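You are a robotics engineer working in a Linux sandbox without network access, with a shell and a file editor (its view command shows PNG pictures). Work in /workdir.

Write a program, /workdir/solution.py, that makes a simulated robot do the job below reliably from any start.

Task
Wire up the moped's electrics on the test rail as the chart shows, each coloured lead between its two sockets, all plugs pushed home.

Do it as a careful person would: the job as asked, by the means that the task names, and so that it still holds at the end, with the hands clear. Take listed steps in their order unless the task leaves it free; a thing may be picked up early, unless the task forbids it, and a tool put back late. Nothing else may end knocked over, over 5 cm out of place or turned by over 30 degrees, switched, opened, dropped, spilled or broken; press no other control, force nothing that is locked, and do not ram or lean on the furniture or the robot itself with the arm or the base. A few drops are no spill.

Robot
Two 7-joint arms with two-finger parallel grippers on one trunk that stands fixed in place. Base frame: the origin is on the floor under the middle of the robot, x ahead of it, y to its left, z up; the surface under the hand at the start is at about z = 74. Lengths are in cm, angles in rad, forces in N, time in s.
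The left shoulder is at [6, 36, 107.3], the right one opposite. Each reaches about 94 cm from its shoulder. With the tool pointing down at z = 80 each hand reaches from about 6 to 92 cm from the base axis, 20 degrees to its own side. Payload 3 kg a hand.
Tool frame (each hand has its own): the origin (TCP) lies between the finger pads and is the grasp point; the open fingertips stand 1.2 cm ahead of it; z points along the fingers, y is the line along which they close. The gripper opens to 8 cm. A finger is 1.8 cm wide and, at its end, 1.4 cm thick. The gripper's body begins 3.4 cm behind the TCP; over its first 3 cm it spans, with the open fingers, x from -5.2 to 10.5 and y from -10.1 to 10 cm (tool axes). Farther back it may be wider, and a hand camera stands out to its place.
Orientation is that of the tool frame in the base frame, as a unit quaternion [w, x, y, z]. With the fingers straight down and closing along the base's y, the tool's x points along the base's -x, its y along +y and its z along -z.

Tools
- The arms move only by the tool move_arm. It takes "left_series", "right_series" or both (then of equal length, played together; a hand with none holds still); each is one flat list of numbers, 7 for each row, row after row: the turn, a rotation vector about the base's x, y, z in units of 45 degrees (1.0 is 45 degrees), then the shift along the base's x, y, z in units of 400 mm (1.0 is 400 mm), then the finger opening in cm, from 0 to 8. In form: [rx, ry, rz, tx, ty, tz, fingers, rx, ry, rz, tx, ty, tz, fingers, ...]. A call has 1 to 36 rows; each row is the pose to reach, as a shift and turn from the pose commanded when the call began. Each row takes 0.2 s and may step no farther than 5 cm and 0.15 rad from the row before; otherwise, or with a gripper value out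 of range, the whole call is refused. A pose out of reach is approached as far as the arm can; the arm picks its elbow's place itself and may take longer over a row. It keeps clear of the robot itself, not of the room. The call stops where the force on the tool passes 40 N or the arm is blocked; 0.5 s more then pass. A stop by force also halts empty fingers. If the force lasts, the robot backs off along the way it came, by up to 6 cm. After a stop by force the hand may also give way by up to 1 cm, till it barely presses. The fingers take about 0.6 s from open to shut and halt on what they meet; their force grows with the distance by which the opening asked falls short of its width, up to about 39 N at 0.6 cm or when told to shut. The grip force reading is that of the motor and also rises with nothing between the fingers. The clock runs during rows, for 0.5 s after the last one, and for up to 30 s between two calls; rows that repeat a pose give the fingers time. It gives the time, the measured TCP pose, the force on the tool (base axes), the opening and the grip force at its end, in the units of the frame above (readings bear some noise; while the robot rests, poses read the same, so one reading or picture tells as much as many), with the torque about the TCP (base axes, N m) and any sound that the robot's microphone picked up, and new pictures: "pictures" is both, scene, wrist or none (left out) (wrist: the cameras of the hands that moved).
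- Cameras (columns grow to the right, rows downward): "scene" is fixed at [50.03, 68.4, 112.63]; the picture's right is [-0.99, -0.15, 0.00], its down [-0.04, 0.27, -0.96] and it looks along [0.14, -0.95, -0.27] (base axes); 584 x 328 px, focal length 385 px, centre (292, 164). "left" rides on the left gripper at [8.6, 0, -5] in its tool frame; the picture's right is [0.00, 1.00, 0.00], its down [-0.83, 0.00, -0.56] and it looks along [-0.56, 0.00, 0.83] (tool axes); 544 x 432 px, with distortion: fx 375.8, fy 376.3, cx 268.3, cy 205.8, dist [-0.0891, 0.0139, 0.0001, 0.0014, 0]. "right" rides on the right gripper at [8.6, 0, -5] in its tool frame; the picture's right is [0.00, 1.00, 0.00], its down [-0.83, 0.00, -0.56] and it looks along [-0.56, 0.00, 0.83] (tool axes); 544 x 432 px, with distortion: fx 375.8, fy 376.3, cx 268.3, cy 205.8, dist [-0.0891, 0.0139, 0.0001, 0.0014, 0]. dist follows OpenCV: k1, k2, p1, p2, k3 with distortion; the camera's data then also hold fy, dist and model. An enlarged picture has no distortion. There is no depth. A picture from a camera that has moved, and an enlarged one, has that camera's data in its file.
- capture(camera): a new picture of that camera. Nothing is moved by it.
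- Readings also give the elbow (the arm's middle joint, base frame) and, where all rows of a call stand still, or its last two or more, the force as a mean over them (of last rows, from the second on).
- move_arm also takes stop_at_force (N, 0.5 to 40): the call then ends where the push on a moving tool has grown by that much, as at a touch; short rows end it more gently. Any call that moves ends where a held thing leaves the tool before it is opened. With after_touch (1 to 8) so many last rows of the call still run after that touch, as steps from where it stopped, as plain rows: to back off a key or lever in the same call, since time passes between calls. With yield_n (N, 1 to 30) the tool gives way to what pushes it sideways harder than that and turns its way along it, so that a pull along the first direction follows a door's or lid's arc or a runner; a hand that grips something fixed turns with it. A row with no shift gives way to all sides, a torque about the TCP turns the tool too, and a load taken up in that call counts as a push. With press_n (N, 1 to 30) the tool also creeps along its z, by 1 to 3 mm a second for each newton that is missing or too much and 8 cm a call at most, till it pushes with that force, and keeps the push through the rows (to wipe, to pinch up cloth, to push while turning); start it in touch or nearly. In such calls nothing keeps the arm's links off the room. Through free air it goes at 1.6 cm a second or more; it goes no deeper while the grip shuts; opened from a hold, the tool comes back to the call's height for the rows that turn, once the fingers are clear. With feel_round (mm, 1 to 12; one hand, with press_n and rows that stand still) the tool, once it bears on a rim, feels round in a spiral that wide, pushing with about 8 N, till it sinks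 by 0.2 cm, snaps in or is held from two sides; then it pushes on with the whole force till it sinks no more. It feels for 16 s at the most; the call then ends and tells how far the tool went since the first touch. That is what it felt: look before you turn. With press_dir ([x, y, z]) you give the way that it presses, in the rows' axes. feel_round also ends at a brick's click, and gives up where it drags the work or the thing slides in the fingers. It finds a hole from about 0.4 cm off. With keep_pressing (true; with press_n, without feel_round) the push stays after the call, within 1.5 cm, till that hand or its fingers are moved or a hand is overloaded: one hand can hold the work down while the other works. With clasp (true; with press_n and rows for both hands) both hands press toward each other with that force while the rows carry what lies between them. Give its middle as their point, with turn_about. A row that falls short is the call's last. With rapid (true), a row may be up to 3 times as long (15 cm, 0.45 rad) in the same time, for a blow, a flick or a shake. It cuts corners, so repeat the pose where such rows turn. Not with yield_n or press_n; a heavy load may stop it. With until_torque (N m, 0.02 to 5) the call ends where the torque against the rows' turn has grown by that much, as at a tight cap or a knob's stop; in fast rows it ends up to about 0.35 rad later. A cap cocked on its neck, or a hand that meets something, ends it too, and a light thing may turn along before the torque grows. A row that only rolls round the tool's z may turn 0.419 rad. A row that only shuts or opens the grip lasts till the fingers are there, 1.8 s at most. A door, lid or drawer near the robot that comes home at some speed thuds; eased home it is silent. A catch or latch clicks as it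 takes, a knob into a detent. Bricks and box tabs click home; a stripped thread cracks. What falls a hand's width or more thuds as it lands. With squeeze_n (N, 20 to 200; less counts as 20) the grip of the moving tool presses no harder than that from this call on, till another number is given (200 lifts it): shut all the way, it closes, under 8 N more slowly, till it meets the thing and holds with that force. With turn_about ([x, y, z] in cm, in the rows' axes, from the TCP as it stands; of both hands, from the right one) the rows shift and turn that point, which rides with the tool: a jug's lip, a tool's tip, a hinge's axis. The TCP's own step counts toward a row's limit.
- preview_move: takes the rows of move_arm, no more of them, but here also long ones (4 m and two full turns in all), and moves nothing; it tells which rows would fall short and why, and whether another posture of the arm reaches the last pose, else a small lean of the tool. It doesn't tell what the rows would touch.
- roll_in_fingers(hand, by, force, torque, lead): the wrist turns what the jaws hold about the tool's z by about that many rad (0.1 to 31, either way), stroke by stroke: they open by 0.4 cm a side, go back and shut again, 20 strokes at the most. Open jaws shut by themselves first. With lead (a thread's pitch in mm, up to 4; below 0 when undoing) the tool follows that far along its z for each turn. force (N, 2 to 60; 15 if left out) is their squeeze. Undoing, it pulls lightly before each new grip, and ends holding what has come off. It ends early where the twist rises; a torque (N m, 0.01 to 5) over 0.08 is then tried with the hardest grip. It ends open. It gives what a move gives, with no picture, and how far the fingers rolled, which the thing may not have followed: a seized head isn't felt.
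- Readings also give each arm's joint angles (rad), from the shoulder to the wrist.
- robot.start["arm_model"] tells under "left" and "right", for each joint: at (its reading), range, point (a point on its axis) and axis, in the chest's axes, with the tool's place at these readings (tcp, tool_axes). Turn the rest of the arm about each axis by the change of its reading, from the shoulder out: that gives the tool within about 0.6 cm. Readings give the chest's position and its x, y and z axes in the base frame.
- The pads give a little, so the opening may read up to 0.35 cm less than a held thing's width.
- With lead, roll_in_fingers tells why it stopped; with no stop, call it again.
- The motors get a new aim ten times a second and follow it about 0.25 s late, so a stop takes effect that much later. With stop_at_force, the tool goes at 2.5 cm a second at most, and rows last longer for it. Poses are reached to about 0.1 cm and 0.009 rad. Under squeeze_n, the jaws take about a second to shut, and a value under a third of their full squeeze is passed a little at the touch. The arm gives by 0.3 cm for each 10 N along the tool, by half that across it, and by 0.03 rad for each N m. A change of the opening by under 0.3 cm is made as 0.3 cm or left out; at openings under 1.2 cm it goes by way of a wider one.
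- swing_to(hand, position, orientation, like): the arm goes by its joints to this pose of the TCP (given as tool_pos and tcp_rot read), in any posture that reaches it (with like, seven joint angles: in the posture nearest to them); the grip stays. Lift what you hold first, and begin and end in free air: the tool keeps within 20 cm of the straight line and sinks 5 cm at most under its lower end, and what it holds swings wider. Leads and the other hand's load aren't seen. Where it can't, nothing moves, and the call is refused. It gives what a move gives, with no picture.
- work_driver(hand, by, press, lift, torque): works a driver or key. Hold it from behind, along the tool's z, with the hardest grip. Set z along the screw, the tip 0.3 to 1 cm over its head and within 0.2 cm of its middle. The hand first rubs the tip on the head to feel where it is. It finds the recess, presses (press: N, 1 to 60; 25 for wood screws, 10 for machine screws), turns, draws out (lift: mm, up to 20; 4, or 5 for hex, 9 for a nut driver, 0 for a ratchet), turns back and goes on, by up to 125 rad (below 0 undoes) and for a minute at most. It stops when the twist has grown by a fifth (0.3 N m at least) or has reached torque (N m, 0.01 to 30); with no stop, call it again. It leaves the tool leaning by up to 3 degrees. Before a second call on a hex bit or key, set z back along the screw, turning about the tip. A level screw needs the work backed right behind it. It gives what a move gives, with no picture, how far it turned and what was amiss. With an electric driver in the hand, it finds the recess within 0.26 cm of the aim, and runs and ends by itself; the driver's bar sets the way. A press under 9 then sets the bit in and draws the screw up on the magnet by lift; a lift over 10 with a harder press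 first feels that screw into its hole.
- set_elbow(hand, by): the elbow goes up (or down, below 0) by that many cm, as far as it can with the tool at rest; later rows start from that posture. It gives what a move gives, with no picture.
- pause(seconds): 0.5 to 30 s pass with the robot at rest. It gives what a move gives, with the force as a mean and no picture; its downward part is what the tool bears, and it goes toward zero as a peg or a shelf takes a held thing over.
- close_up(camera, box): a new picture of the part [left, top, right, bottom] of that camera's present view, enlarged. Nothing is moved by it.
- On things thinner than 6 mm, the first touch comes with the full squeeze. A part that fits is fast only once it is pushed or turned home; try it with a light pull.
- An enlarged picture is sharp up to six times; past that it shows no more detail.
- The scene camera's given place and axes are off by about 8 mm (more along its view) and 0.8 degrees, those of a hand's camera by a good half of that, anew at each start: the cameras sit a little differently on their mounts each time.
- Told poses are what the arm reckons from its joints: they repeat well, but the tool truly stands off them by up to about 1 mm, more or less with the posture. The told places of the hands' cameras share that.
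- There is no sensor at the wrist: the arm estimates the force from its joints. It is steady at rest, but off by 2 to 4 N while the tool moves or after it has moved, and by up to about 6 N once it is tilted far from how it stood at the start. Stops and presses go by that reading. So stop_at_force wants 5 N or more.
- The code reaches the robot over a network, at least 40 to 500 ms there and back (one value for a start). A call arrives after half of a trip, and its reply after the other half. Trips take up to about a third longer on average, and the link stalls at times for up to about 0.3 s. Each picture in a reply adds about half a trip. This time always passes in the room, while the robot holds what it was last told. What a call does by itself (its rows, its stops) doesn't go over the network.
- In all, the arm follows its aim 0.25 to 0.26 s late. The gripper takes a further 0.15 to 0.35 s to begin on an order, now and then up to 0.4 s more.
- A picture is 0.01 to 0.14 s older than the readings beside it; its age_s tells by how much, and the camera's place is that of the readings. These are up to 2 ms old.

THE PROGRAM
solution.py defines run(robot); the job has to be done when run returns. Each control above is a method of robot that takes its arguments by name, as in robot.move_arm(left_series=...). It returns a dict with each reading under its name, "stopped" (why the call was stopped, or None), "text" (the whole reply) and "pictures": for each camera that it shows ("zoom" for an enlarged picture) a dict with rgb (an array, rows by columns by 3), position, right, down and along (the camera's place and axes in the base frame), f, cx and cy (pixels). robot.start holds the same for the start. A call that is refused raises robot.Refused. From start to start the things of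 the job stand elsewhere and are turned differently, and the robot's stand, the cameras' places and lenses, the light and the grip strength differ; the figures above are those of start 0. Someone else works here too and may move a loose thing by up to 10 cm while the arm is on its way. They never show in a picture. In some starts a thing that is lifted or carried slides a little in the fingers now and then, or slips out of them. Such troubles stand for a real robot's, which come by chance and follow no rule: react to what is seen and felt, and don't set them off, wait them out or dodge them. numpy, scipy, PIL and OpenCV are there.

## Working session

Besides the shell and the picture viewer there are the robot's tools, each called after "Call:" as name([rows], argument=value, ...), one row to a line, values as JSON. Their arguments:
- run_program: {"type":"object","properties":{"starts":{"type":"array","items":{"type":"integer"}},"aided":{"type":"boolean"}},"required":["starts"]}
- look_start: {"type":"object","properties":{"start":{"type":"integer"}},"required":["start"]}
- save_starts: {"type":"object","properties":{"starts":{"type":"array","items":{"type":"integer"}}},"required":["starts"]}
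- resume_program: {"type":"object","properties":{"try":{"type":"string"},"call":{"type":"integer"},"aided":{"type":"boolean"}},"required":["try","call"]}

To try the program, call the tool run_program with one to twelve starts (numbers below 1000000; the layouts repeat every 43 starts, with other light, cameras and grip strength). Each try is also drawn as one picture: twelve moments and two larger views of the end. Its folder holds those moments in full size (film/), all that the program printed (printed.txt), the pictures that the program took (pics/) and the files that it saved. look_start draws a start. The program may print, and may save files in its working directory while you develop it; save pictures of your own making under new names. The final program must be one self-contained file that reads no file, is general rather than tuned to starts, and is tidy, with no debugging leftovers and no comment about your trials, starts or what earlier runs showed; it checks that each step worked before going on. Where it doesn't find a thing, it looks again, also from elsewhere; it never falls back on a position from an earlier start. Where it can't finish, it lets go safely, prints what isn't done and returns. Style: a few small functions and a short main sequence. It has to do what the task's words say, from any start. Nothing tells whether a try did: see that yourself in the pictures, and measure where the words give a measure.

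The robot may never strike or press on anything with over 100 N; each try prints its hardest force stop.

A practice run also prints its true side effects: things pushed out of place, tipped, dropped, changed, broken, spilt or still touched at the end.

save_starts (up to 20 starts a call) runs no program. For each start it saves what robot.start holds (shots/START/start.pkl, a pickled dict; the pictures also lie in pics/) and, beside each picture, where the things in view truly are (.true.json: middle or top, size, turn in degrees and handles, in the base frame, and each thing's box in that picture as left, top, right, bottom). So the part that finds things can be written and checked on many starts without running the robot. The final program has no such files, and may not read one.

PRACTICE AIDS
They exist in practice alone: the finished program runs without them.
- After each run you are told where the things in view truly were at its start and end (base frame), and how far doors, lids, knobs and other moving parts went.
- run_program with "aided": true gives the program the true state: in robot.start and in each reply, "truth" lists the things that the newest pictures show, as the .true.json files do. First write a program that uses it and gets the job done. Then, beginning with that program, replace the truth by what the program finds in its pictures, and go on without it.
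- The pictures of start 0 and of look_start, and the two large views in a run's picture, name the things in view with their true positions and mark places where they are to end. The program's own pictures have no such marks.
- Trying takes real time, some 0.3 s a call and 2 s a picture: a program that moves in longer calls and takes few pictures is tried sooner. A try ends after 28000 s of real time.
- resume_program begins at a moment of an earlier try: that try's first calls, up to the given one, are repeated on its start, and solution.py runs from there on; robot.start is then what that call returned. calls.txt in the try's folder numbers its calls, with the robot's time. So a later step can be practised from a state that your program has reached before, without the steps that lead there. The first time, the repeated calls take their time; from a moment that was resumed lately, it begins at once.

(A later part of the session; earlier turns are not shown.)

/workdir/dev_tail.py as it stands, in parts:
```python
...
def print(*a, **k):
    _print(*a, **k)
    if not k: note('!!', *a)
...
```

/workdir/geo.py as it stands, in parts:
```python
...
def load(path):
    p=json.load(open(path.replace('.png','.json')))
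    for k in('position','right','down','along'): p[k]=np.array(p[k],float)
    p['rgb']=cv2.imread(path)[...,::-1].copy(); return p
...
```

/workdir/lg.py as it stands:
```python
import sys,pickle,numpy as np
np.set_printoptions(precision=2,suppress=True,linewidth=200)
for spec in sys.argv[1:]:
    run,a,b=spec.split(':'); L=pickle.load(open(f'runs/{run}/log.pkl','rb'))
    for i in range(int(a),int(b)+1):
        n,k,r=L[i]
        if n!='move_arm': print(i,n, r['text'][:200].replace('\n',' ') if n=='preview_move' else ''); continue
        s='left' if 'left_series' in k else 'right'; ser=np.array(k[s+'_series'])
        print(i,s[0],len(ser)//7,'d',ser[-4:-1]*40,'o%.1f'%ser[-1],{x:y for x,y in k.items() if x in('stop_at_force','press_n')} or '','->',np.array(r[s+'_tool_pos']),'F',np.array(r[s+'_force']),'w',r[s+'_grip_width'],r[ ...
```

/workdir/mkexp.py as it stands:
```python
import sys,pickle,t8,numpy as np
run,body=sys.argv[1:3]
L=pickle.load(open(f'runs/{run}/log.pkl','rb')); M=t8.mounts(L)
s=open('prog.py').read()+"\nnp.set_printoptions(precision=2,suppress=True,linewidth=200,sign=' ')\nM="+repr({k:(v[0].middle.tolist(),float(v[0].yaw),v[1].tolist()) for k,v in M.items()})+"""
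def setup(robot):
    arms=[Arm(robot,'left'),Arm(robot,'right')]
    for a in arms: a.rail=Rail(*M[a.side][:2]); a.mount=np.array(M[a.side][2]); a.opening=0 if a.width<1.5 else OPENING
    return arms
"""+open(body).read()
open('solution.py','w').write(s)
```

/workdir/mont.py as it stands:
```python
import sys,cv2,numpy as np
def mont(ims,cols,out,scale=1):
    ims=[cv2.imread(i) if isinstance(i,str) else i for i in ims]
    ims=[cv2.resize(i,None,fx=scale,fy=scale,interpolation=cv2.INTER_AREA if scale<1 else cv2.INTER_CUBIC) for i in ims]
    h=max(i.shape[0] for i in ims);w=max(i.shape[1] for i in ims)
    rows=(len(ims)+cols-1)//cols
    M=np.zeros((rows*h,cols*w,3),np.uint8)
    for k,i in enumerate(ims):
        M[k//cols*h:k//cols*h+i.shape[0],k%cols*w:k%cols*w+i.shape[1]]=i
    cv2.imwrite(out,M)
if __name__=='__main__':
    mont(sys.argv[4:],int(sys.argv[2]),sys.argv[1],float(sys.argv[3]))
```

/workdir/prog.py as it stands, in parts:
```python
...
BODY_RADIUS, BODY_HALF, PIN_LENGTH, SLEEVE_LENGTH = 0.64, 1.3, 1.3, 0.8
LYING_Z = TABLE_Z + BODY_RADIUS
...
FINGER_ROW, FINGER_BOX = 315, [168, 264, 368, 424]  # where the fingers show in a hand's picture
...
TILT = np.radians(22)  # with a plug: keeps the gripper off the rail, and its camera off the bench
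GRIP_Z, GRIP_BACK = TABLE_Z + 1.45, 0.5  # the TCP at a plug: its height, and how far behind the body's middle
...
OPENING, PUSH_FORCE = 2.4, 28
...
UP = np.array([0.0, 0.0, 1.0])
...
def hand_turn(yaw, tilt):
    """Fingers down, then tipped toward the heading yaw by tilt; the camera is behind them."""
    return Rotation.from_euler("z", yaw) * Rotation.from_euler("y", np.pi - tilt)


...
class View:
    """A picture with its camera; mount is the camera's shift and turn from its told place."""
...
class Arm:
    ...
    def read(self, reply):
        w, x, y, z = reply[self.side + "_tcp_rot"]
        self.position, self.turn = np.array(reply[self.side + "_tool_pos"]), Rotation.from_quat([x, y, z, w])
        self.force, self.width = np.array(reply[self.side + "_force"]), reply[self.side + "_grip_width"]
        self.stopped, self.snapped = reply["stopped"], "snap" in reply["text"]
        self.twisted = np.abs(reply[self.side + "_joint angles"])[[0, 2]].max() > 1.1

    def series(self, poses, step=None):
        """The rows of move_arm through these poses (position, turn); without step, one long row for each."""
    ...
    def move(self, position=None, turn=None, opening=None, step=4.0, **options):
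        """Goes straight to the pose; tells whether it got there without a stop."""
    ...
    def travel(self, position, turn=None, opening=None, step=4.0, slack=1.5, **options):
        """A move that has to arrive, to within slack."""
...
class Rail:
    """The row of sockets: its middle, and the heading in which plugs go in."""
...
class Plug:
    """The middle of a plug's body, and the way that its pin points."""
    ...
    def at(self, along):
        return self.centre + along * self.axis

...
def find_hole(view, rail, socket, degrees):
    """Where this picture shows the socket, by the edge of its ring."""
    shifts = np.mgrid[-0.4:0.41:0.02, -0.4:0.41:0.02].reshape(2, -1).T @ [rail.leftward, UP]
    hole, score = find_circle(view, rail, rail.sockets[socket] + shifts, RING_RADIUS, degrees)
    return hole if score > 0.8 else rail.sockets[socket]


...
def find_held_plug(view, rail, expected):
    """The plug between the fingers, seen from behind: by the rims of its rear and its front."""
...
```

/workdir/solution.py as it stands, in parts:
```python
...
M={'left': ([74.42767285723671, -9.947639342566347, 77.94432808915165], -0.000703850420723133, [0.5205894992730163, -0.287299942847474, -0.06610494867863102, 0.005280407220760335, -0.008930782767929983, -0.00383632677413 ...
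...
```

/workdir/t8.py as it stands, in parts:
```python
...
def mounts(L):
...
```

Call:
resume_program(try="012_start0", call=73)

```text
start 0: the program ran to its end; ended at 330 s after 126 calls; force stops 0; side effects: lm green b is still touched; picture: runs/016_start0/film.png
truly, at the start (base frame, cm): blue lead middle [56.9, 13.1, 74.3]; blue plug middle [67.7, 15.2, 74.6], turned -92.0 degrees; blue plug middle [67.6, 10.4, 74.6], turned -92.0 degrees; yellow lead middle [54.3, -22.6, 74.3]; yellow plug middle [65.1, -20.4, 74.6], turned -91.0 degrees; yellow plug middle [65.0, -25.2, 74.6], turned -91.0 degrees; green lead middle [55.8, 6.0, 74.3]; green plug middle [66.8, 5.3, 74.6], turned -106.0 degrees; green plug middle [65.5, 0.7, 74.6], turned -106.0 degrees; white lead middle [57.7, -36.1, 74.3]; white plug middle [66.2, -29.1, 74.6], turned -63.0 degrees; white plug middle [68.4, -33.4, 74.6], turned -63.0 degrees; red lead middle [54.5, -7.1, 74.3]; red plug middle [65.5, -6.9, 74.6], turned -101.0 degrees; red plug middle [64.5, -11.6, 74.6], turned -101.0 degrees; wiring chart middle [93.2, -5.7, 95.8], turned -94.0 degrees
truly, at the end (base frame, cm): blue lead middle [56.9, 13.1, 74.3]; blue plug middle [67.7, 15.2, 74.6], turned -92.0 degrees; blue plug middle [67.6, 10.4, 74.6], turned -92.0 degrees; yellow lead middle [54.3, -22.6, 74.3]; yellow plug middle [65.1, -20.4, 74.6], turned -91.0 degrees; yellow plug middle [65.0, -25.2, 74.6], turned -91.0 degrees; green lead middle [60.8, -7.6, 75.0]; green plug middle [66.7, 4.8, 74.7], turned -40.0 degrees; green plug middle [72.9, -12.6, 77.9], turned -90.0 degrees; white lead middle [57.7, -36.1, 74.3]; white plug middle [66.2, -29.1, 74.6], turned -63.0 degrees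; white plug middle [68.4, -33.4, 74.6], turned -63.0 degrees; red lead middle [37.5, -12.8, 74.3]; red plug middle [47.8, -7.0, 74.7], turned -79.0 degrees; red plug middle [48.3, -16.1, 74.7], turned -82.0 degrees; wiring chart middle [93.2, -5.7, 95.8], turned -94.0 degrees
0.81 (0, 0, 0, 0) [-0.03 -0.  ] [-0.45  0.02 -0.04] [-0.01  0.01 -0.06] snap 1.16 
0.81 (0.08, 0, 0, 0) [ 0.07 -0.01] [-0.47  0.03 -0.03] [ 0.04  0.   -0.  ] snap 1.12 
0.81 (-0.08, 0, 0, 0) [-0.11 -0.01] [-0.48  0.01 -0.04] [ 0.03  0.01 -0.04] snap 1.12 
0.81 (0.16, 0, 0, 0) [ 0.11  0.  ] [-0.51  0.03 -0.07] [-0.35  0.04 -0.06] NOSNAP 1.16 again [-0.16  0.03  0.01] False again [ 0.06  0.01  0.05] True 
0.81 (-0.16, 0, 0, 0) [-0.19 -0.02] [-0.47 -0.01 -0.02] [ 0.02  0.   -0.01] snap 1.16 
0.81 (0, 0.08, 0, 0) [-0.01  0.06] [-0.47  0.   -0.04] [ 0.    0.01  0.  ] snap 1.16 
0.81 (0, -0.08, 0, 0) [ 0.02 -0.09] [-1.18 -0.01 -0.14] [-0.49  0.01 -0.08] NOSNAP 1.12 again [-0.44  0.   -0.05] False again [-0.37  0.   -0.04] False again [ 0.06  0.    0.05] True 
0.81 (0, 0.16, 0, 0) [-0.07  0.18] [-0.43  0.   -0.01] [ 0.06  0.02  0.01] snap 1.12 
0.81 (0, -0.16, 0, 0) [ 0.   -0.14] [-1.28 -0.01 -0.26] [-1.27  0.01 -0.26] NOSNAP 1.16 again [ 0.09  0.    0.05] True 
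0.81 (0, 0, 3, 0) [ 0.02  0.04] [-1.01 -0.03  0.05] [-0.76  0.   -0.06] NOSNAP 1.12 again [-0.64 -0.02 -0.05] False again [-0.52  0.    0.01] False again [-0.48 -0.01  0.06] False
```

```bash
cd /workdir; cat > t14.py <<'E'
from prog import *
import pickle,t8,glob,sys
np.set_printoptions(precision=2,suppress=True,linewidth=200,sign=' ')
rows=[]
for d in sorted(sum([glob.glob(f'runs/{p}*') for p in sys.argv[1:]],[])):
    L=pickle.load(open(d+'/log.pkl','rb')); M=t8.mounts(L)
    for i,(n,k,r) in enumerate(L):
        if n=='close_up' and k['box']==FINGER_BOX and i+3<len(L) and 'press_n' in L[i+3][1]:
            s=k['camera']; rail=Rail(M[s][0].middle,M[s][0].yaw); v=View(r['pictures']['zoom'],M[s][1])
            P=[np.array(L[i+j][2][s+'_tool_pos']) for j in(-1,1,2,3)]
            Q=[Rotation.from_quat(np.roll(L[i+j][2][s+'_tcp_rot'],-1)) for j in(-1,1,2,3)]
            sock=int(np.abs(rail.sockets[:,1]-P[0][1]).argmin())
            e=Plug('x',P[0]+GRIP_BACK*rail.inward-(GRIP_Z-LYING_Z)*UP,rail.yaw)
            plug,hole=find_held_plug(v,rail,e),find_hole(v,rail,sock,np.arange(-125,-54,7))
            tipl=Q[0].inv().apply(plug.at(BODY_HALF+PIN_LENGTH)-P[0])
            tips=[p+q.apply(tipl)-hole for p,q in zip(P,Q)]
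            rows.append((d[5:],i,s[0],sock,np.degrees(plug.pitch),plug.match,plug.centre-e.centre,hole-rail.sockets[sock],tips[2],tips[3],'snap' in L[i+3][2]['text']))
pickle.dump(rows,open('tmp/ins.pkl','wb'))
for r in rows:
    if not r[-1]: print(r[0],r[1],r[2],r[3],'p%4.1f m%.2f'%r[4:6],'held',r[6],'hole',r[7][1:],'tip',r[8],r[9])
sn=np.array([r[-1] for r in rows]); g=np.array([r[8][0] for r in rows]); hz=np.array([r[6][2] for r in rows]); p=np.array([r[4] for r in rows]); tz=np.array([r[8][2]+r[7][2] for r in rows])
for name,m in [('mouth',g<0.55),('free',g>=0.55),('low grip',hz<-0.22),('good grip',hz>=-0.22),('pitch>1.5',p>1.5),('tz<-.1',tz<-0.1),('tz -.1..-.05',(tz>=-.1)&(tz<-.05)),('tz>-.05',tz>=-.05)]: print(name,m.sum(),'nosnap',(m&~sn).sum(),'mouth',(m&(g<0.55)).sum())
E
python3 t14.py 012 015
```

```text
012_start0 243 r 6 p-1.5 m0.99 held [-0.2  -0.07 -0.23] hole [-0.08 -0.02] tip [ 0.72  0.06 -0.1 ] [ 0.79  0.04 -0.09]
012_start2 295 l 5 p 1.3 m0.95 held [-0.   -0.02  0.05] hole [-0.08 -0.04] tip [ 0.16  0.05  0.01] [ 1.13  0.06 -0.26]
012_start20 360 r 8 p-0.3 m0.91 held [-0.29  0.04  0.12] hole [ 0.12  0.08] tip [ 0.24  0.04 -0.02] [ 1.08  0.05 -0.03]
012_start20 467 r 9 p 0.0 m0.93 held [-0.29  0.09  0.14] hole [ 0.16  0.04] tip [ 0.23  0.03 -0.07] [ 1.07  0.05 -0.01]
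012_start20 505 r 7 p 0.0 m0.90 held [-0.19  0.04  0.14] hole [ 0.14  0.04] tip [ 0.19  0.01 -0.03] [ 1.01  0.01  0.04]
015_start1 69 l 0 p-0.5 m0.87 held [ 0.29 -0.01 -0.25] hole [-0.04 -0.04] tip [ 0.93  0.01 -0.09] [ 1.24 -0.01 -0.08]
015_start1 85 l 0 p 2.8 m0.71 held [ 0.29 -0.03 -0.37] hole [-0.04 -0.02] tip [ 0.93 -0.01 -0.11] [ 1.56  0.01 -0.08]
015_start1 454 r 7 p 3.5 m0.90 held [-0.1  -0.02  0.03] hole [ 0.04 -0.02] tip [ 0.69 -0.02 -0.04] [ 0.79  0.03 -0.15]
015_start10 48 l 1 p-1.3 m0.89 held [-0.    0.02 -0.05] hole [ 0.02 -0.02] tip [ 0.17  0.01 -0.05] [ 0.92  0.01 -0.11]
015_start10 64 l 1 p 0.0 m0.89 held [-0.19 -0.02 -0.04] hole [ 0.02 -0.06] tip [-0.    0.01 -0.02] [ 0.72 -0.01 -0.1 ]
015_start10 420 l 2 p-1.5 m0.97 held [-0.19  0.06  0.04] hole [ 0.02 -0.04] tip [ 0.04  0.09  0.  ] [ 0.79  0.06 -0.09]
015_start3 148 l 3 p 0.3 m0.91 held [ 0.1   0.02 -0.04] hole [ 0.   -0.02] tip [ 0.87 -0.02  0.01] [ 1.13 -0.02 -0.11]
015_start7 99 l 1 p 0.5 m0.87 held [ 0.1   0.    0.04] hole [ 0.02 -0.04] tip [ 0.84 -0.    0.01] [ 0.84 -0.01  0.01]
015_start7 106 l 1 p 0.5 m0.83 held [ 0.1   0.06 -0.04] hole [ 0.04 -0.04] tip [ 0.74  0.02 -0.07] [ 0.93  0.04 -0.04]
015_start7 122 l 1 p 2.5 m0.94 held [ 0.76  0.03 -0.1 ] hole [ 0.   -0.04] tip [-0.2   0.03 -0.05] [ 0.36  0.05 -0.06]
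015_start7 129 l 1 p 2.0 m0.87 held [ 0.76  0.08 -0.15] hole [ 0.04 -0.04] tip [ 0.02  0.03 -0.01] [ 0.46  0.08 -0.01]
015_start7 505 l 4 p-1.3 m0.97 held [-0.1   0.06  0.04] hole [ 0.06  0.04] tip [ 0.75  0.01  0.01] [ 0.92 -0.   -0.12]
015_start7 550 l 2 p-1.5 m0.93 held [-0.29  0.02  0.07] hole [ 0.06 -0.02] tip [ 0.68 -0.05  0.03] [ 1.07 -0.03 -0.07]
015_start8 435 r 8 p 5.3 m0.98 held [ 0.09 -0.02 -0.02] hole [-0.02 -0.04] tip [ 0.89  0.   -0.01] [ 0.99  0.   -0.02]
015_start9 48 l 0 p-1.0 m0.85 held [ 0.19 -0.06 -0.37] hole [ 0.   -0.06] tip [ 0.82  0.01 -0.06] [ 1.81 -0.02  0.06]
015_start9 273 l 2 p-0.7 m0.90 held [ 0.19 -0.02 -0.37] hole [ 0.02 -0.04] tip [ 0.87  0.02 -0.07] [ 1.89  0.02 -0.03]
015_start9 347 r 6 p-1.7 m0.91 held [-0.19  0.02 -0.29] hole [ 0.   -0.06] tip [ 0.6   0.03 -0.09] [ 1.42  0.03  0.02]
015_start9 363 r 6 p 2.3 m0.97 held [-0.19  0.   -0.12] hole [ 0.02 -0.04] tip [ 0.1  -0.06 -0.02] [ 1.28 -0.01 -0.02]
015_start9 379 r 6 p 2.5 m0.94 held [-0.    0.04 -0.16] hole [ 0.02 -0.06] tip [ 0.78  0.03 -0.06] [ 1.14  0.02 -0.12]
mouth 40 nosnap 10 mouth 40
free 90 nosnap 14 mouth 0
low grip 7 nosnap 6 mouth 0
good grip 123 nosnap 18 mouth 40
pitch>1.5 18 nosnap 7 mouth 4
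tz<-.1 23 nosnap 8 mouth 4
tz -.1..-.05 49 nosnap 5 mouth 15
tz>-.05 58 nosnap 11 mouth 21
```

```bash
cd /workdir && python3 - <<'E'
import pickle,numpy as np,glob
np.set_printoptions(precision=2,suppress=True,linewidth=200)
R=[]
for d in sorted(glob.glob('runs/01[25]*')):
    L=pickle.load(open(d+'/log.pkl','rb'))
    for i,(n,k,r) in enumerate(L[:-3]):
        if n=='move_arm' and 'press_n' in k and 'snap' in r['text'] and not r['stopped']:
            s='left' if 'left_series' in k else 'right'; sg=1 if s=='left' else -1
            if r[s+'_grip_width']<0.9 or abs(r[s+'_joint angles'][2])>1.1: continue
            F=[np.array(L[i+j][2][s+'_force']) for j in (0,1,2)]; p=r[s+'_tool_pos']
            R.append([sg,p[0],36*sg-p[1],*(F[0]-F[1]),*(F[0]-F[2])])
R=np.array(R); print(len(R))
for sg in(1,-1):
  for lo in range(0,55,11):
    m=(R[:,0]==sg)&(R[:,2]*sg>=lo)&(R[:,2]*sg<lo+11)
    if m.sum(): print(sg,m.sum(),R[m,1:].mean(0),R[m,3:].std(0))
E
cat > tmp/e4.py <<'E'
def run(robot):
    arm=setup(robot)[1]; rail=arm.rail; socket=5; n=rail.inward
    turn=hand_turn(rail.yaw,TILT); ref=rail.sockets[socket]-(BODY_HALF+GRIP_BACK)*n+0.81*UP
    def press(d):
        d=np.array(d)/np.linalg.norm(d); arm.read(robot.move_arm(right_series=arm.series([(arm.aim,arm.aim_turn)]*10),press_n=PUSH_FORCE,press_dir=list(d)))
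        F,sn=arm.force,arm.snapped; p=arm.position; arm.aim,arm.aim_turn=arm.position,arm.turn; arm.move(arm.aim-0.6*d); return F,sn,p
    for d in [(1,0,0),(1,0,.2),(1,0,.4),(1,-.2,.2),(1,-.4,.4)]:
        arm.move(opening=OPENING); arm.travel(ref+0.5*UP,turn); arm.travel(ref,turn); F0=arm.force; arm.move(opening=0); F1=arm.force; p0=arm.position
        F,sn,p=press(d); F2=arm.force; arm.move(opening=OPENING); print(d,F0,F1,'press',F,p-p0,'back',F2,'open',arm.force)
    D=(1,-.15,.22)
    for h in (0.81,1.15):
      ref=rail.sockets[socket]-(BODY_HALF+GRIP_BACK)*n+h*UP
      for dy,dz,dp,dw in [(0,0,0,0),(.16,0,0,0),(-.16,0,0,0),(0,-.08,0,0),(0,.16,0,0),(0,0,-3,0),(0,0,0,3),(0,0,3,0),(0,-.05,1.5,0)]:
        arm.move(opening=OPENING); arm.travel(ref+0.5*UP,turn); arm.travel(ref,turn); arm.move(opening=0)
        p0,q0=arm.position.copy(),arm.turn
        tip0=rail.sockets[socket]+PIN_LENGTH*n; tl=q0.inv().apply(tip0-p0)
        tip=lambda: arm.position+arm.turn.apply(tl)-tip0
        arm.travel(arm.aim-2.3*n,step=0.3); out=tip()
        R=Rotation.from_rotvec(np.radians(-dp)*rail.leftward+np.radians(dw)*UP)*q0
        home=tip0+[0,dy,dz]-R.apply(tl)
        arm.travel(home-1.8*n,R,step=1); t0=tip()
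        arm.move(home,step=0.3,stop_at_force=12); t1=tip()
        F,sn,_=press(D); t2=tip()
        print(h,(dy,dz,dp,dw),t0[1:],t1,t2,F,'snap' if sn else 'NOSNAP',arm.width,end=' ')
        for k in range(3):
            if sn: break
            arm.move(arm.aim-0.5*n); arm.travel(p0-0.9*n+0.1*k*UP,q0); F,sn,_=press(D); print('again',tip(),sn,end=' ')
        print()
        if not sn: return
E
python3 mkexp.py 012_start0 tmp/e4.py
```

```text
95
1 3 [ 76.     4.41 -18.73  -0.5    4.63 -27.23   1.17   7.23] [1.16 0.64 0.17 1.39 0.71 0.21]
1 20 [ 73.72  15.29 -18.51   2.32   4.19 -27.23   3.37   6.5 ] [1.65 0.86 0.73 1.37 0.87 0.98]
1 17 [ 73.88  25.82 -18.64   3.52   4.49 -27.54   5.32   6.45] [1.47 1.09 0.76 1.52 1.25 0.84]
1 9 [ 73.79  36.95 -17.63   4.57   4.28 -26.38   6.97   5.94] [1.43 1.18 0.41 1.31 0.86 0.77]
-1 1 [ 72.68  -7.83 -20.8   -0.3    3.2  -28.9    0.5    5.5 ] [0. 0. 0. 0. 0. 0.]
-1 12 [ 73.27 -15.23 -20.57  -1.94   5.22 -28.43  -2.93   6.82] [4.33 1.42 1.67 2.52 1.51 2.15]
-1 22 [ 73.73 -25.81 -18.51  -3.44   4.45 -26.58  -4.73   6.24] [2.45 1.12 0.94 2.48 1.07 1.05]
-1 10 [ 73.81 -37.03 -18.52  -4.88   4.33 -27.29  -6.8    6.14] [1.16 0.8  0.57 2.18 0.82 1.02]
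-1 1 [ 72.83 -49.04 -22.    -9.2    4.4  -28.6  -10.3    5.2 ] [0. 0. 0. 0. 0. 0.]
```

Call:
resume_program(try="012_start0", call=73)

```text
start 0: the program ran to its end; ended at 353 s after 141 calls; force stops 1, the hardest at 40 N; side effects: none; picture: runs/017_start0/film.png
truly, at the start (base frame, cm): blue lead middle [56.9, 13.1, 74.3]; blue plug middle [67.7, 15.2, 74.6], turned -92.0 degrees; blue plug middle [67.6, 10.4, 74.6], turned -92.0 degrees; yellow lead middle [54.3, -22.6, 74.3]; yellow plug middle [65.1, -20.4, 74.6], turned -91.0 degrees; yellow plug middle [65.0, -25.2, 74.6], turned -91.0 degrees; green lead middle [55.8, 6.0, 74.3]; green plug middle [66.8, 5.3, 74.6], turned -106.0 degrees; green plug middle [65.5, 0.7, 74.6], turned -106.0 degrees; white lead middle [57.7, -36.1, 74.3]; white plug middle [66.2, -29.1, 74.6], turned -63.0 degrees; white plug middle [68.4, -33.4, 74.6], turned -63.0 degrees; red lead middle [54.5, -7.1, 74.3]; red plug middle [65.5, -6.9, 74.6], turned -101.0 degrees; red plug middle [64.5, -11.6, 74.6], turned -101.0 degrees; wiring chart middle [93.2, -5.7, 95.8], turned -94.0 degrees
truly, at the end (base frame, cm): blue lead middle [56.9, 13.1, 74.3]; blue plug middle [67.7, 15.2, 74.6], turned -92.0 degrees; blue plug middle [67.6, 10.4, 74.6], turned -92.0 degrees; yellow lead middle [54.3, -22.6, 74.3]; yellow plug middle [65.1, -20.4, 74.6], turned -91.0 degrees; yellow plug middle [65.0, -25.2, 74.6], turned -91.0 degrees; green lead middle [61.1, -7.8, 75.1]; green plug middle [66.7, 4.8, 74.7], turned -40.0 degrees; green plug middle [73.4, -12.6, 77.9], turned -89.0 degrees; white lead middle [57.7, -36.1, 74.3]; white plug middle [66.2, -29.1, 74.6], turned -63.0 degrees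; white plug middle [68.4, -33.4, 74.6], turned -63.0 degrees; red lead middle [37.5, -12.8, 74.3]; red plug middle [47.8, -7.0, 74.7], turned -79.0 degrees; red plug middle [48.3, -16.1, 74.7], turned -82.0 degrees; wiring chart middle [93.2, -5.7, 95.8], turned -94.0 degrees
(1, 0, 0) [-1.3 -1.3  2.3] [-2.  -1.2  1.8] press [-26.6  -4.    6.9] [ 0.03  0.    0.03] back [-10.3  -1.4   2.9] open [-1.7 -1.9  1.6]
(1, 0, 0.2) [-1.9 -3.2  1.5] [-1.7 -3.7  1.3] press [-29.9  -7.2   5.3] [ 0.03  0.01  0.03] back [-12.6  -4.7   3.7] open [-1.6 -3.4  1. ]
(1, 0, 0.4) [-2.9 -1.6  0.8] [-3.8  1.6  0.7] press [-28.5  -0.7  -0.1] [ 0.09  0.02  0.03] back [-14.4   1.8  -0.6] open [-1.9 -2.   0.1]
(1, -0.2, 0.2) [-3.7 -1.  -1.8] [-3.9  0.7 -1.4] press [-30.9   0.7   0. ] [ 0.07 -0.01  0.01] back [-14.8   1.4  -2. ] open [-3.1 -2.8 -1.9]
(1, -0.4, 0.4) [-1.2 -0.7 -1.2] [-2.2  4.3 -1.3] press [-28.    8.7  -1. ] [ 0.09  0.01  0.  ] back [-14.3   7.3  -2.1] open [-2.  -1.5 -0.8]
0.81 (0, 0, 0, 0) [-0.01 -0.  ] [-0.47  0.04 -0.02] [ 0.05  0.04 -0.02] [-26.7  -0.4  -3.2] snap 1.16 
0.81 (0.16, 0, 0, 0) [ 0.17 -0.04] [-0.44  0.08 -0.06] [ 0.1   0.07 -0.04] [-30.6  -2.8   1.1] snap 1.16 
0.81 (-0.16, 0, 0, 0) [-0.16 -0.03] [-0.43 -0.02 -0.05] [ 0.03  0.01 -0.05] [-28.4   0.8   0.7] snap 1.16 
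0.81 (0, -0.08, 0, 0) [-0.07 -0.11] [-1.09 -0.01 -0.11] [ 0.07  0.04 -0.06] [-26.7   2.7  -1. ] snap 1.16 
0.81 (0, 0.16, 0, 0) [ 0.07  0.13] [-0.45  0.02  0.05] [ 0.06  0.05 -0.  ] [-28.4  -0.6  -2.9] snap 1.16 
0.81 (0, 0, -3, 0) [-0.02 -0.  ] [-0.49  0.02 -0.04] [-0.07  0.05 -0.11] [-27.6   0.5  -2.5] snap 1.16 
0.81 (0, 0, 0, 3) [-0.   -0.04] [-0.9  -0.01 -0.02] [-0.03  0.12 -0.05] [-27.2   4.    0.4] NOSNAP 1.16 again [ 0.11  0.05  0.09] True 
0.81 (0, 0, 3, 0) [-0.01  0.02] [-0.51  0.01 -0.15] [ 0.08  0.06 -0.02] [-28.9  -0.3   0.2] snap 1.16 
0.81 (0, -0.05, 1.5, 0) [-0.01 -0.03] [-0.54  0.   -0.11] [ 0.11 -0.    0.02] [-28.7  -0.5  -1.2] snap 1.16 
1.15 (0, 0, 0, 0) [ 0.06 -0.08] [-0.04 -0.04  0.04] [-0.41  0.07  0.03] [-2.9 -0.7 -0.3] NOSNAP 0.0 again [ 0.12 -0.07  0.19] False again [ 0.14 -0.16  0.36] False again [ 0.12 -0.13  0.43] False
```

```bash
cd /workdir && rm -f tmp/a.png; J=1 python3 lg.py 015_start7:428:432 | cut -c1-170; python3 bv.py 4 0.7 015_start8:12:14 015_start8:16:26 015_start1:3:4 015_start1:6:9 015_start1:12:14 015_start6:5:7; grep -E "plan_pinch|set_down" runs/015_start8/notes.txt | sed -n 17,30p | cut -c1-90
```

```text
428 l 1 d [0. 0. 0.] o0.0  -> [46.28 -2.37 75.49] F [-2.2  0.5 -0.4] w 1.16 44.1   [-1.4 -0.9  2.4  2.2  0.6  0.3  1. ]
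429 l 4 d [0.   0.   6.55] o0.0 {'stop_at_force': 12} -> [46.27 -2.39 82.07] F [-1.7 -0.5 -2.3] w 1.16 43.8   [-1.3 -0.8  2.2  2.2  0.5  0.4  1. ]
430 l 14 d [ 8.15 25.46  0.  ] o0.0  -> [54.52 23.11 82.07] F [-0.5 -2.  -1.4] w 1.16 43.7   [-2.5 -0.4  2.9  2.6  0.3 -0.2  0.1]
431 l 8 d [15.58 -0.04 -0.03] o0.0  -> [59.9  23.07 81.95] F [-1.7  1.2  0.4] w 1.16 44.0   [-2.6 -0.4  2.9  2.4 -0.3 -0.1  0.5]
432 l 1 d [0.   0.   0.05] o0.0 {'stop_at_force': 12} -> [59.89 23.07 81.98] F [-1.8  1.1 -0.1] w 1.16 44.3   [-2.6 -0.4  2.9  2.4 -0.3 -0.1  0.5]
20
[369 707s] plan_pinch  -> ([ 51.47 -11.38  75.2 ] 0.63 20.90) 
[382 740s] set_down (right [ 34.87 -19.93  74.4 ] 75.20) -> None 
[468 865s] plan_pinch  -> ([30.   -9.08 75.2 ] 0.81 20.00) 
[481 901s] set_down (left [32.01 10.5  74.4 ] 75.20) -> None 
[522 966s] plan_pinch  -> ([ 52.97 -13.04  75.2 ] -1.27 15.35) 
[536 1002s] set_down (right [ 61.47 -24.    74.4 ] 75.20) -> None 
[544 1011s] plan_pinch  -> ([ 55.98 -23.46  75.2 ] -1.51 12.80) 
[558 1044s] set_down (right [ 59.97 -24.77  74.4 ] 75.20) -> None 
[566 1052s] plan_pinch  -> ([ 56.7 -17.6  75.2] -1.42 5.00) 
[580 1085s] set_down (right [ 50.35 -22.62  74.4 ] 75.20) -> None 
[588 1094s] plan_pinch  -> ([ 51.33 -22.39  75.2 ] -1.13 5.00) 
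[603 1133s] set_down (right [ 60.5  -17.41  74.4 ] 75.20) -> None 
[611 1141s] plan_pinch  -> ([ 59.25 -21.56  75.2 ] 1.56 9.05) 
[625 1174s] set_down (right [ 54.71 -23.92  74.4 ] 75.20) -> None 
```

```bash
cd /workdir && cat build.sh && cat src/00_head.py src/10_view.py src/20_arm.py
```

```text
#!/bin/sh
cd /workdir; cat src/*.py > prog.py; if [ "$1" = final ]; then cp prog.py solution.py; else cat prog.py dev_tail.py > solution.py; fi; python3 -c "import solution"
"""Wires the moped's test rail: five leads, ten plugs, each pushed home into the socket that the chart gives it.

The hands' cameras are first calibrated on the rail's sockets. Then, step by step, the bench is looked over and either
a plug is put in, or a lead is towed to free ground because it is in the way or its plug cannot be taken cleanly.
"""
from collections import Counter
from contextlib import contextmanager, suppress

import cv2
import numpy as np
from scipy.ndimage import map_coordinates
from scipy.optimize import least_squares
from scipy.spatial.transform import Rotation

# The rail's sockets from left to right, and the wiring chart.
SOCKETS = ["COIL", "SPARK", "POWER", "HORN", "FEED", "BEEP", "DIP", "REAR", "HEAD", "TAIL"]
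CHART = {"green": ("BEEP", "HORN"), "white": ("DIP", "HEAD"), "blue": ("SPARK", "COIL"),
         "yellow": ("POWER", "FEED"), "red": ("REAR", "TAIL")}
WIRING = {colour: sorted(SOCKETS.index(name) for name in names) for colour, names in CHART.items()}

# Tints against the bench top: log(red / green), log(blue / green). White is told by its brightness.
TINTS = {"blue": (-0.38, 0.77), "green": (-0.71, -0.45), "red": (1.29, 0.03), "yellow": (0.31, -1.33)}

# The work, in cm.
TABLE_Z = 74.0
SOCKET_Z, SOCKET_PITCH, RING_RADIUS = TABLE_Z + 4.0, 5.2, 0.95
BODY_RADIUS, BODY_HALF, PIN_LENGTH, SLEEVE_LENGTH = 0.64, 1.3, 1.3, 0.8
LYING_Z = TABLE_Z + BODY_RADIUS
LEAD_LENGTH, LOOP_DEPTH = 40, 21  # from plug to plug; how far out from the rail a plugged-in lead lies

# The hand, in cm in the tool frame.
CAMERA_AT, CAMERA_ALONG = np.array([8.6, 0, -5]), np.array([-0.56, 0, 0.83])
HAND_CORNERS = np.array([[x, side * y, z] for side in (1, -1) for x, y, z in
                         [(-2.2, 10.2, -3.4), (2.2, 10.2, -3.4), (-5.3, 4, -4.5), (10.5, 4.5, -4), (8, 7, -25)]])
FINGER_THICKNESS = 1.4
SHOULDERS, LEAST_REACH = np.array([[6, 36, 107.3], [6, -36, 107.3]]), 33  # base frame
FINGER_ROW, FINGER_BOX = 315, [168, 264, 368, 424]  # where the fingers show in a hand's picture
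MIDDLE_BOX = [132, 98, 404, 314]

# How the hand works.
TILT = np.radians(22)  # with a plug: keeps the gripper off the rail, and its camera off the bench
GRIP_Z, GRIP_BACK = TABLE_Z + 1.45, 0.5  # the TCP at a plug: its height, and how far behind the body's middle
PINCH_Z, CARRY_Z, SAFE_Z = TABLE_Z + 1.2, TABLE_Z + 8, TABLE_Z + 18
OPENING, PUSH_FORCE = 2.4, 28
EASY_POSTURE = [0, -0.4, 0, 2.4, 0, 1.1, 0]  # the joint angles of a parked arm, roughly
HOME_GAP, STUCK_GAP = 0.12, 0.38  # between a plug's body and the rail
MOST_STEPS = 45
UP = np.array([0.0, 0.0, 1.0])


class Trouble(Exception):
    """A step did not work out."""


def heading(yaw):
    return np.array([np.cos(yaw), np.sin(yaw), 0.0])


def hand_turn(yaw, tilt):
    """Fingers down, then tipped toward the heading yaw by tilt; the camera is behind them."""
    return Rotation.from_euler("z", yaw) * Rotation.from_euler("y", np.pi - tilt)


def wrap(angle):
    return (angle + np.pi) % (2 * np.pi) - np.pi


def at_height(point, z):
    return np.array([point[0], point[1], z])


def apart(a, b):
    """The distance in plan."""
    return np.linalg.norm((a - b)[..., :2], axis=-1)


# ---------------------------------------------------------------- cameras and arms

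class View:
    """A picture with its camera; mount is the camera's shift and turn from its told place."""

    def __init__(self, picture, mount=np.zeros(6)):
        self.picture, self.rgb = picture, picture["rgb"]
        axes = np.array([picture["right"], picture["down"], picture["along"]], float).T
        self.eye = np.array(picture["position"], float) + axes @ mount[:3]
        self.axes = axes @ Rotation.from_rotvec(mount[3:]).as_matrix()
        self.focal = np.array([picture["f"], picture.get("fy", picture["f"])])
        self.centre = np.array([picture["cx"], picture["cy"]]) - 0.5
        self.dist = np.array(picture.get("dist", np.zeros(5)), float)

    def depth(self, points):
        return (np.asarray(points) - self.eye) @ self.axes[:, 2]

    def pixels(self, points):
        local = (np.asarray(points) - self.eye) @ self.axes
        flat = np.clip(local[..., :2] / np.maximum(local[..., 2:], 0.1), -1.3, 1.3)
        x, y = flat[..., 0], flat[..., 1]
        r2, (k1, k2, p1, p2, k3) = x * x + y * y, self.dist
        gain = 1 + r2 * (k1 + r2 * (k2 + r2 * k3))
        bent = np.stack([x * gain + 2 * p1 * x * y + p2 * (r2 + 2 * x * x),
                         y * gain + 2 * p2 * x * y + p1 * (r2 + 2 * y * y)], -1)
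        return bent * self.focal + self.centre

    def shows(self, points, margin=0):
        pixels = self.pixels(points)
        return np.all((pixels >= margin) & (pixels <= np.array(self.rgb.shape[1::-1]) - 1 - margin), -1)

    def on_plane(self, pixels, z):
        """The points at height z that are seen at these pixels."""
        matrix = np.array([[self.focal[0], 0, self.centre[0]], [0, self.focal[1], self.centre[1]], [0, 0, 1]])
        flat = cv2.undistortPoints(np.array(pixels, float).reshape(-1, 1, 2), matrix, self.dist).reshape(-1, 2)
        rays = np.c_[flat, np.ones(len(flat))] @ self.axes.T
        return self.eye + rays * ((z - self.eye[2]) / np.minimum(rays[:, 2:], -1e-3))


class Arm:
    """One arm with its camera. aim and aim_turn are the pose that it was last told."""

    def __init__(self, robot, side):
        self.robot, self.side, self.sign = robot, side, 1 if side == "left" else -1
        self.mount, self.rail, self.opening = np.zeros(6), None, 8.0
        self.read(robot.start)
        self.aim, self.aim_turn = self.position, self.turn

    def read(self, reply):
        w, x, y, z = reply[self.side + "_tcp_rot"]
        self.position, self.turn = np.array(reply[self.side + "_tool_pos"]), Rotation.from_quat([x, y, z, w])
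        self.force, self.width = np.array(reply[self.side + "_force"]), reply[self.side + "_grip_width"]
        self.stopped, self.snapped = reply["stopped"], "snap" in reply["text"]
        self.twisted = np.abs(reply[self.side + "_joint angles"])[[0, 2]].max() > 1.1

    def series(self, poses, step=None):
        """The rows of move_arm through these poses (position, turn); without step, one long row for each."""
        rows, here, facing = [], self.aim, self.aim_turn
        for position, turn in poses:
            twist = (turn * facing.inv()).as_rotvec()
            count = int(max(np.linalg.norm(position - here) / step, np.linalg.norm(twist) / 0.14)) + 1 if step else 1
            for part in np.arange(1, count + 1) / count:
                turned = Rotation.from_rotvec(twist * part) * facing * self.aim_turn.inv()
                shift = here + (position - here) * part - self.aim
                rows += [*(turned.as_rotvec() / (np.pi / 4)), *(shift / 40), self.opening]
            here, facing = position, turn
        return [float(value) for value in rows]

    def reaches(self, poses):
        reply = self.robot.preview_move(**{self.side + "_series": self.series(poses)})
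        return "fall short" not in reply["text"]

    def move(self, position=None, turn=None, opening=None, step=4.0, **options):
        """Goes straight to the pose; tells whether it got there without a stop."""
        pose = (self.aim if position is None else np.array(position, float), self.aim_turn if turn is None else turn)
        self.opening = self.opening if opening is None else opening
        while True:
            rows = self.series([pose], step)
            self.read(self.robot.move_arm(**{self.side + "_series": rows[:7 * 36]}, **options))
            last = np.array(rows[:7 * 36][-7:])
            if self.stopped:
                self.aim, self.aim_turn = self.position, self.turn
                return False
            self.aim = self.aim + 40 * last[3:6]
            self.aim_turn = Rotation.from_rotvec(last[:3] * np.pi / 4) * self.aim_turn
            if len(rows) <= 7 * 36:
                return True

    def travel(self, position, turn=None, opening=None, step=4.0, slack=1.5, **options):
        """A move that has to arrive, to within slack."""
        arrived = self.move(position, turn, opening, step, **options)
        miss, twist = self.position - self.aim, (self.turn * self.aim_turn.inv()).as_rotvec()
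        self.aim = self.aim + miss * (0.4 if np.linalg.norm(miss) < 0.2 else 1)
        self.aim_turn = Rotation.from_rotvec(twist * (0.4 if np.linalg.norm(twist) < 0.012 else 1)) * self.aim_turn
        if not arrived or max(np.linalg.norm(miss), 10 * np.linalg.norm(twist)) > slack:
            raise Trouble(f"the {self.side} hand did not get to its place ({self.stopped or 'it fell short'})")

    def press(self, direction):
        """Pushes on firmly, then takes most of the push off again; tells whether something snapped in."""
        rows = self.series([(self.aim, self.aim_turn)] * 10)
        self.read(self.robot.move_arm(**{self.side + "_series": rows}, press_n=PUSH_FORCE, press_dir=list(direction)))
        self.aim, self.aim_turn, snapped = self.position, self.turn, self.snapped
        if not self.stopped:
            self.move(self.aim - 0.6 * direction)
        return snapped

    def look(self, box=None):
        if box is None:
            return View(self.robot.capture(camera=self.side)["pictures"][self.side], self.mount)
        return View(self.robot.close_up(camera=self.side, box=box)["pictures"]["zoom"], self.mount)

    def look_at(self, point, distance, yaw, tilt, box=None):
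        """Takes a picture with the point in its middle."""
        turn = hand_turn(yaw, tilt)
        self.travel(point - turn.apply(CAMERA_AT + distance * CAMERA_ALONG), turn, OPENING, slack=20)
        return self.look(box)

    def let_go(self):
        """Opens and rises gently; a cable that hangs on a finger is shed by opening wider."""
        for opening in (4.5, 6.0, 8.0):
            if self.position[2] > SAFE_Z - 1:
                return
            low = self.aim
            self.move(opening=opening)
            if not self.move(at_height(low, SAFE_Z), stop_at_force=12):
                self.move((low + self.aim) / 2)

    def park(self):
        """Goes aside, and there untwists the arm if its joints have wandered."""
        place = np.array([46.0, 46.0 * self.sign, 108.0])
        if np.linalg.norm(self.position - place) > 1:
            if self.position[2] < SAFE_Z - 1:
                self.travel(at_height(self.aim, SAFE_Z))
            self.travel(place, hand_turn(0, 0), slack=20)
        if self.twisted:
            with suppress(self.robot.Refused):
                self.read(self.robot.swing_to(hand=self.side, position=place.tolist(), orientation=[0, 0, 1, 0],
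                                              like=EASY_POSTURE))
                self.aim, self.aim_turn = self.position, self.turn


def arm_for(arms, poses):
    """The nearer arm that reaches the poses, or None; the other one is parked."""
    y = np.mean([position[1] for position, _ in (poses[0], poses[-1])])
    near, far = sorted(arms, key=lambda arm: -arm.sign * y)
    for arm, other in [(near, far), (far, near)]:
        other.park()
        if arm.reaches(poses):
            return arm
    return None
```

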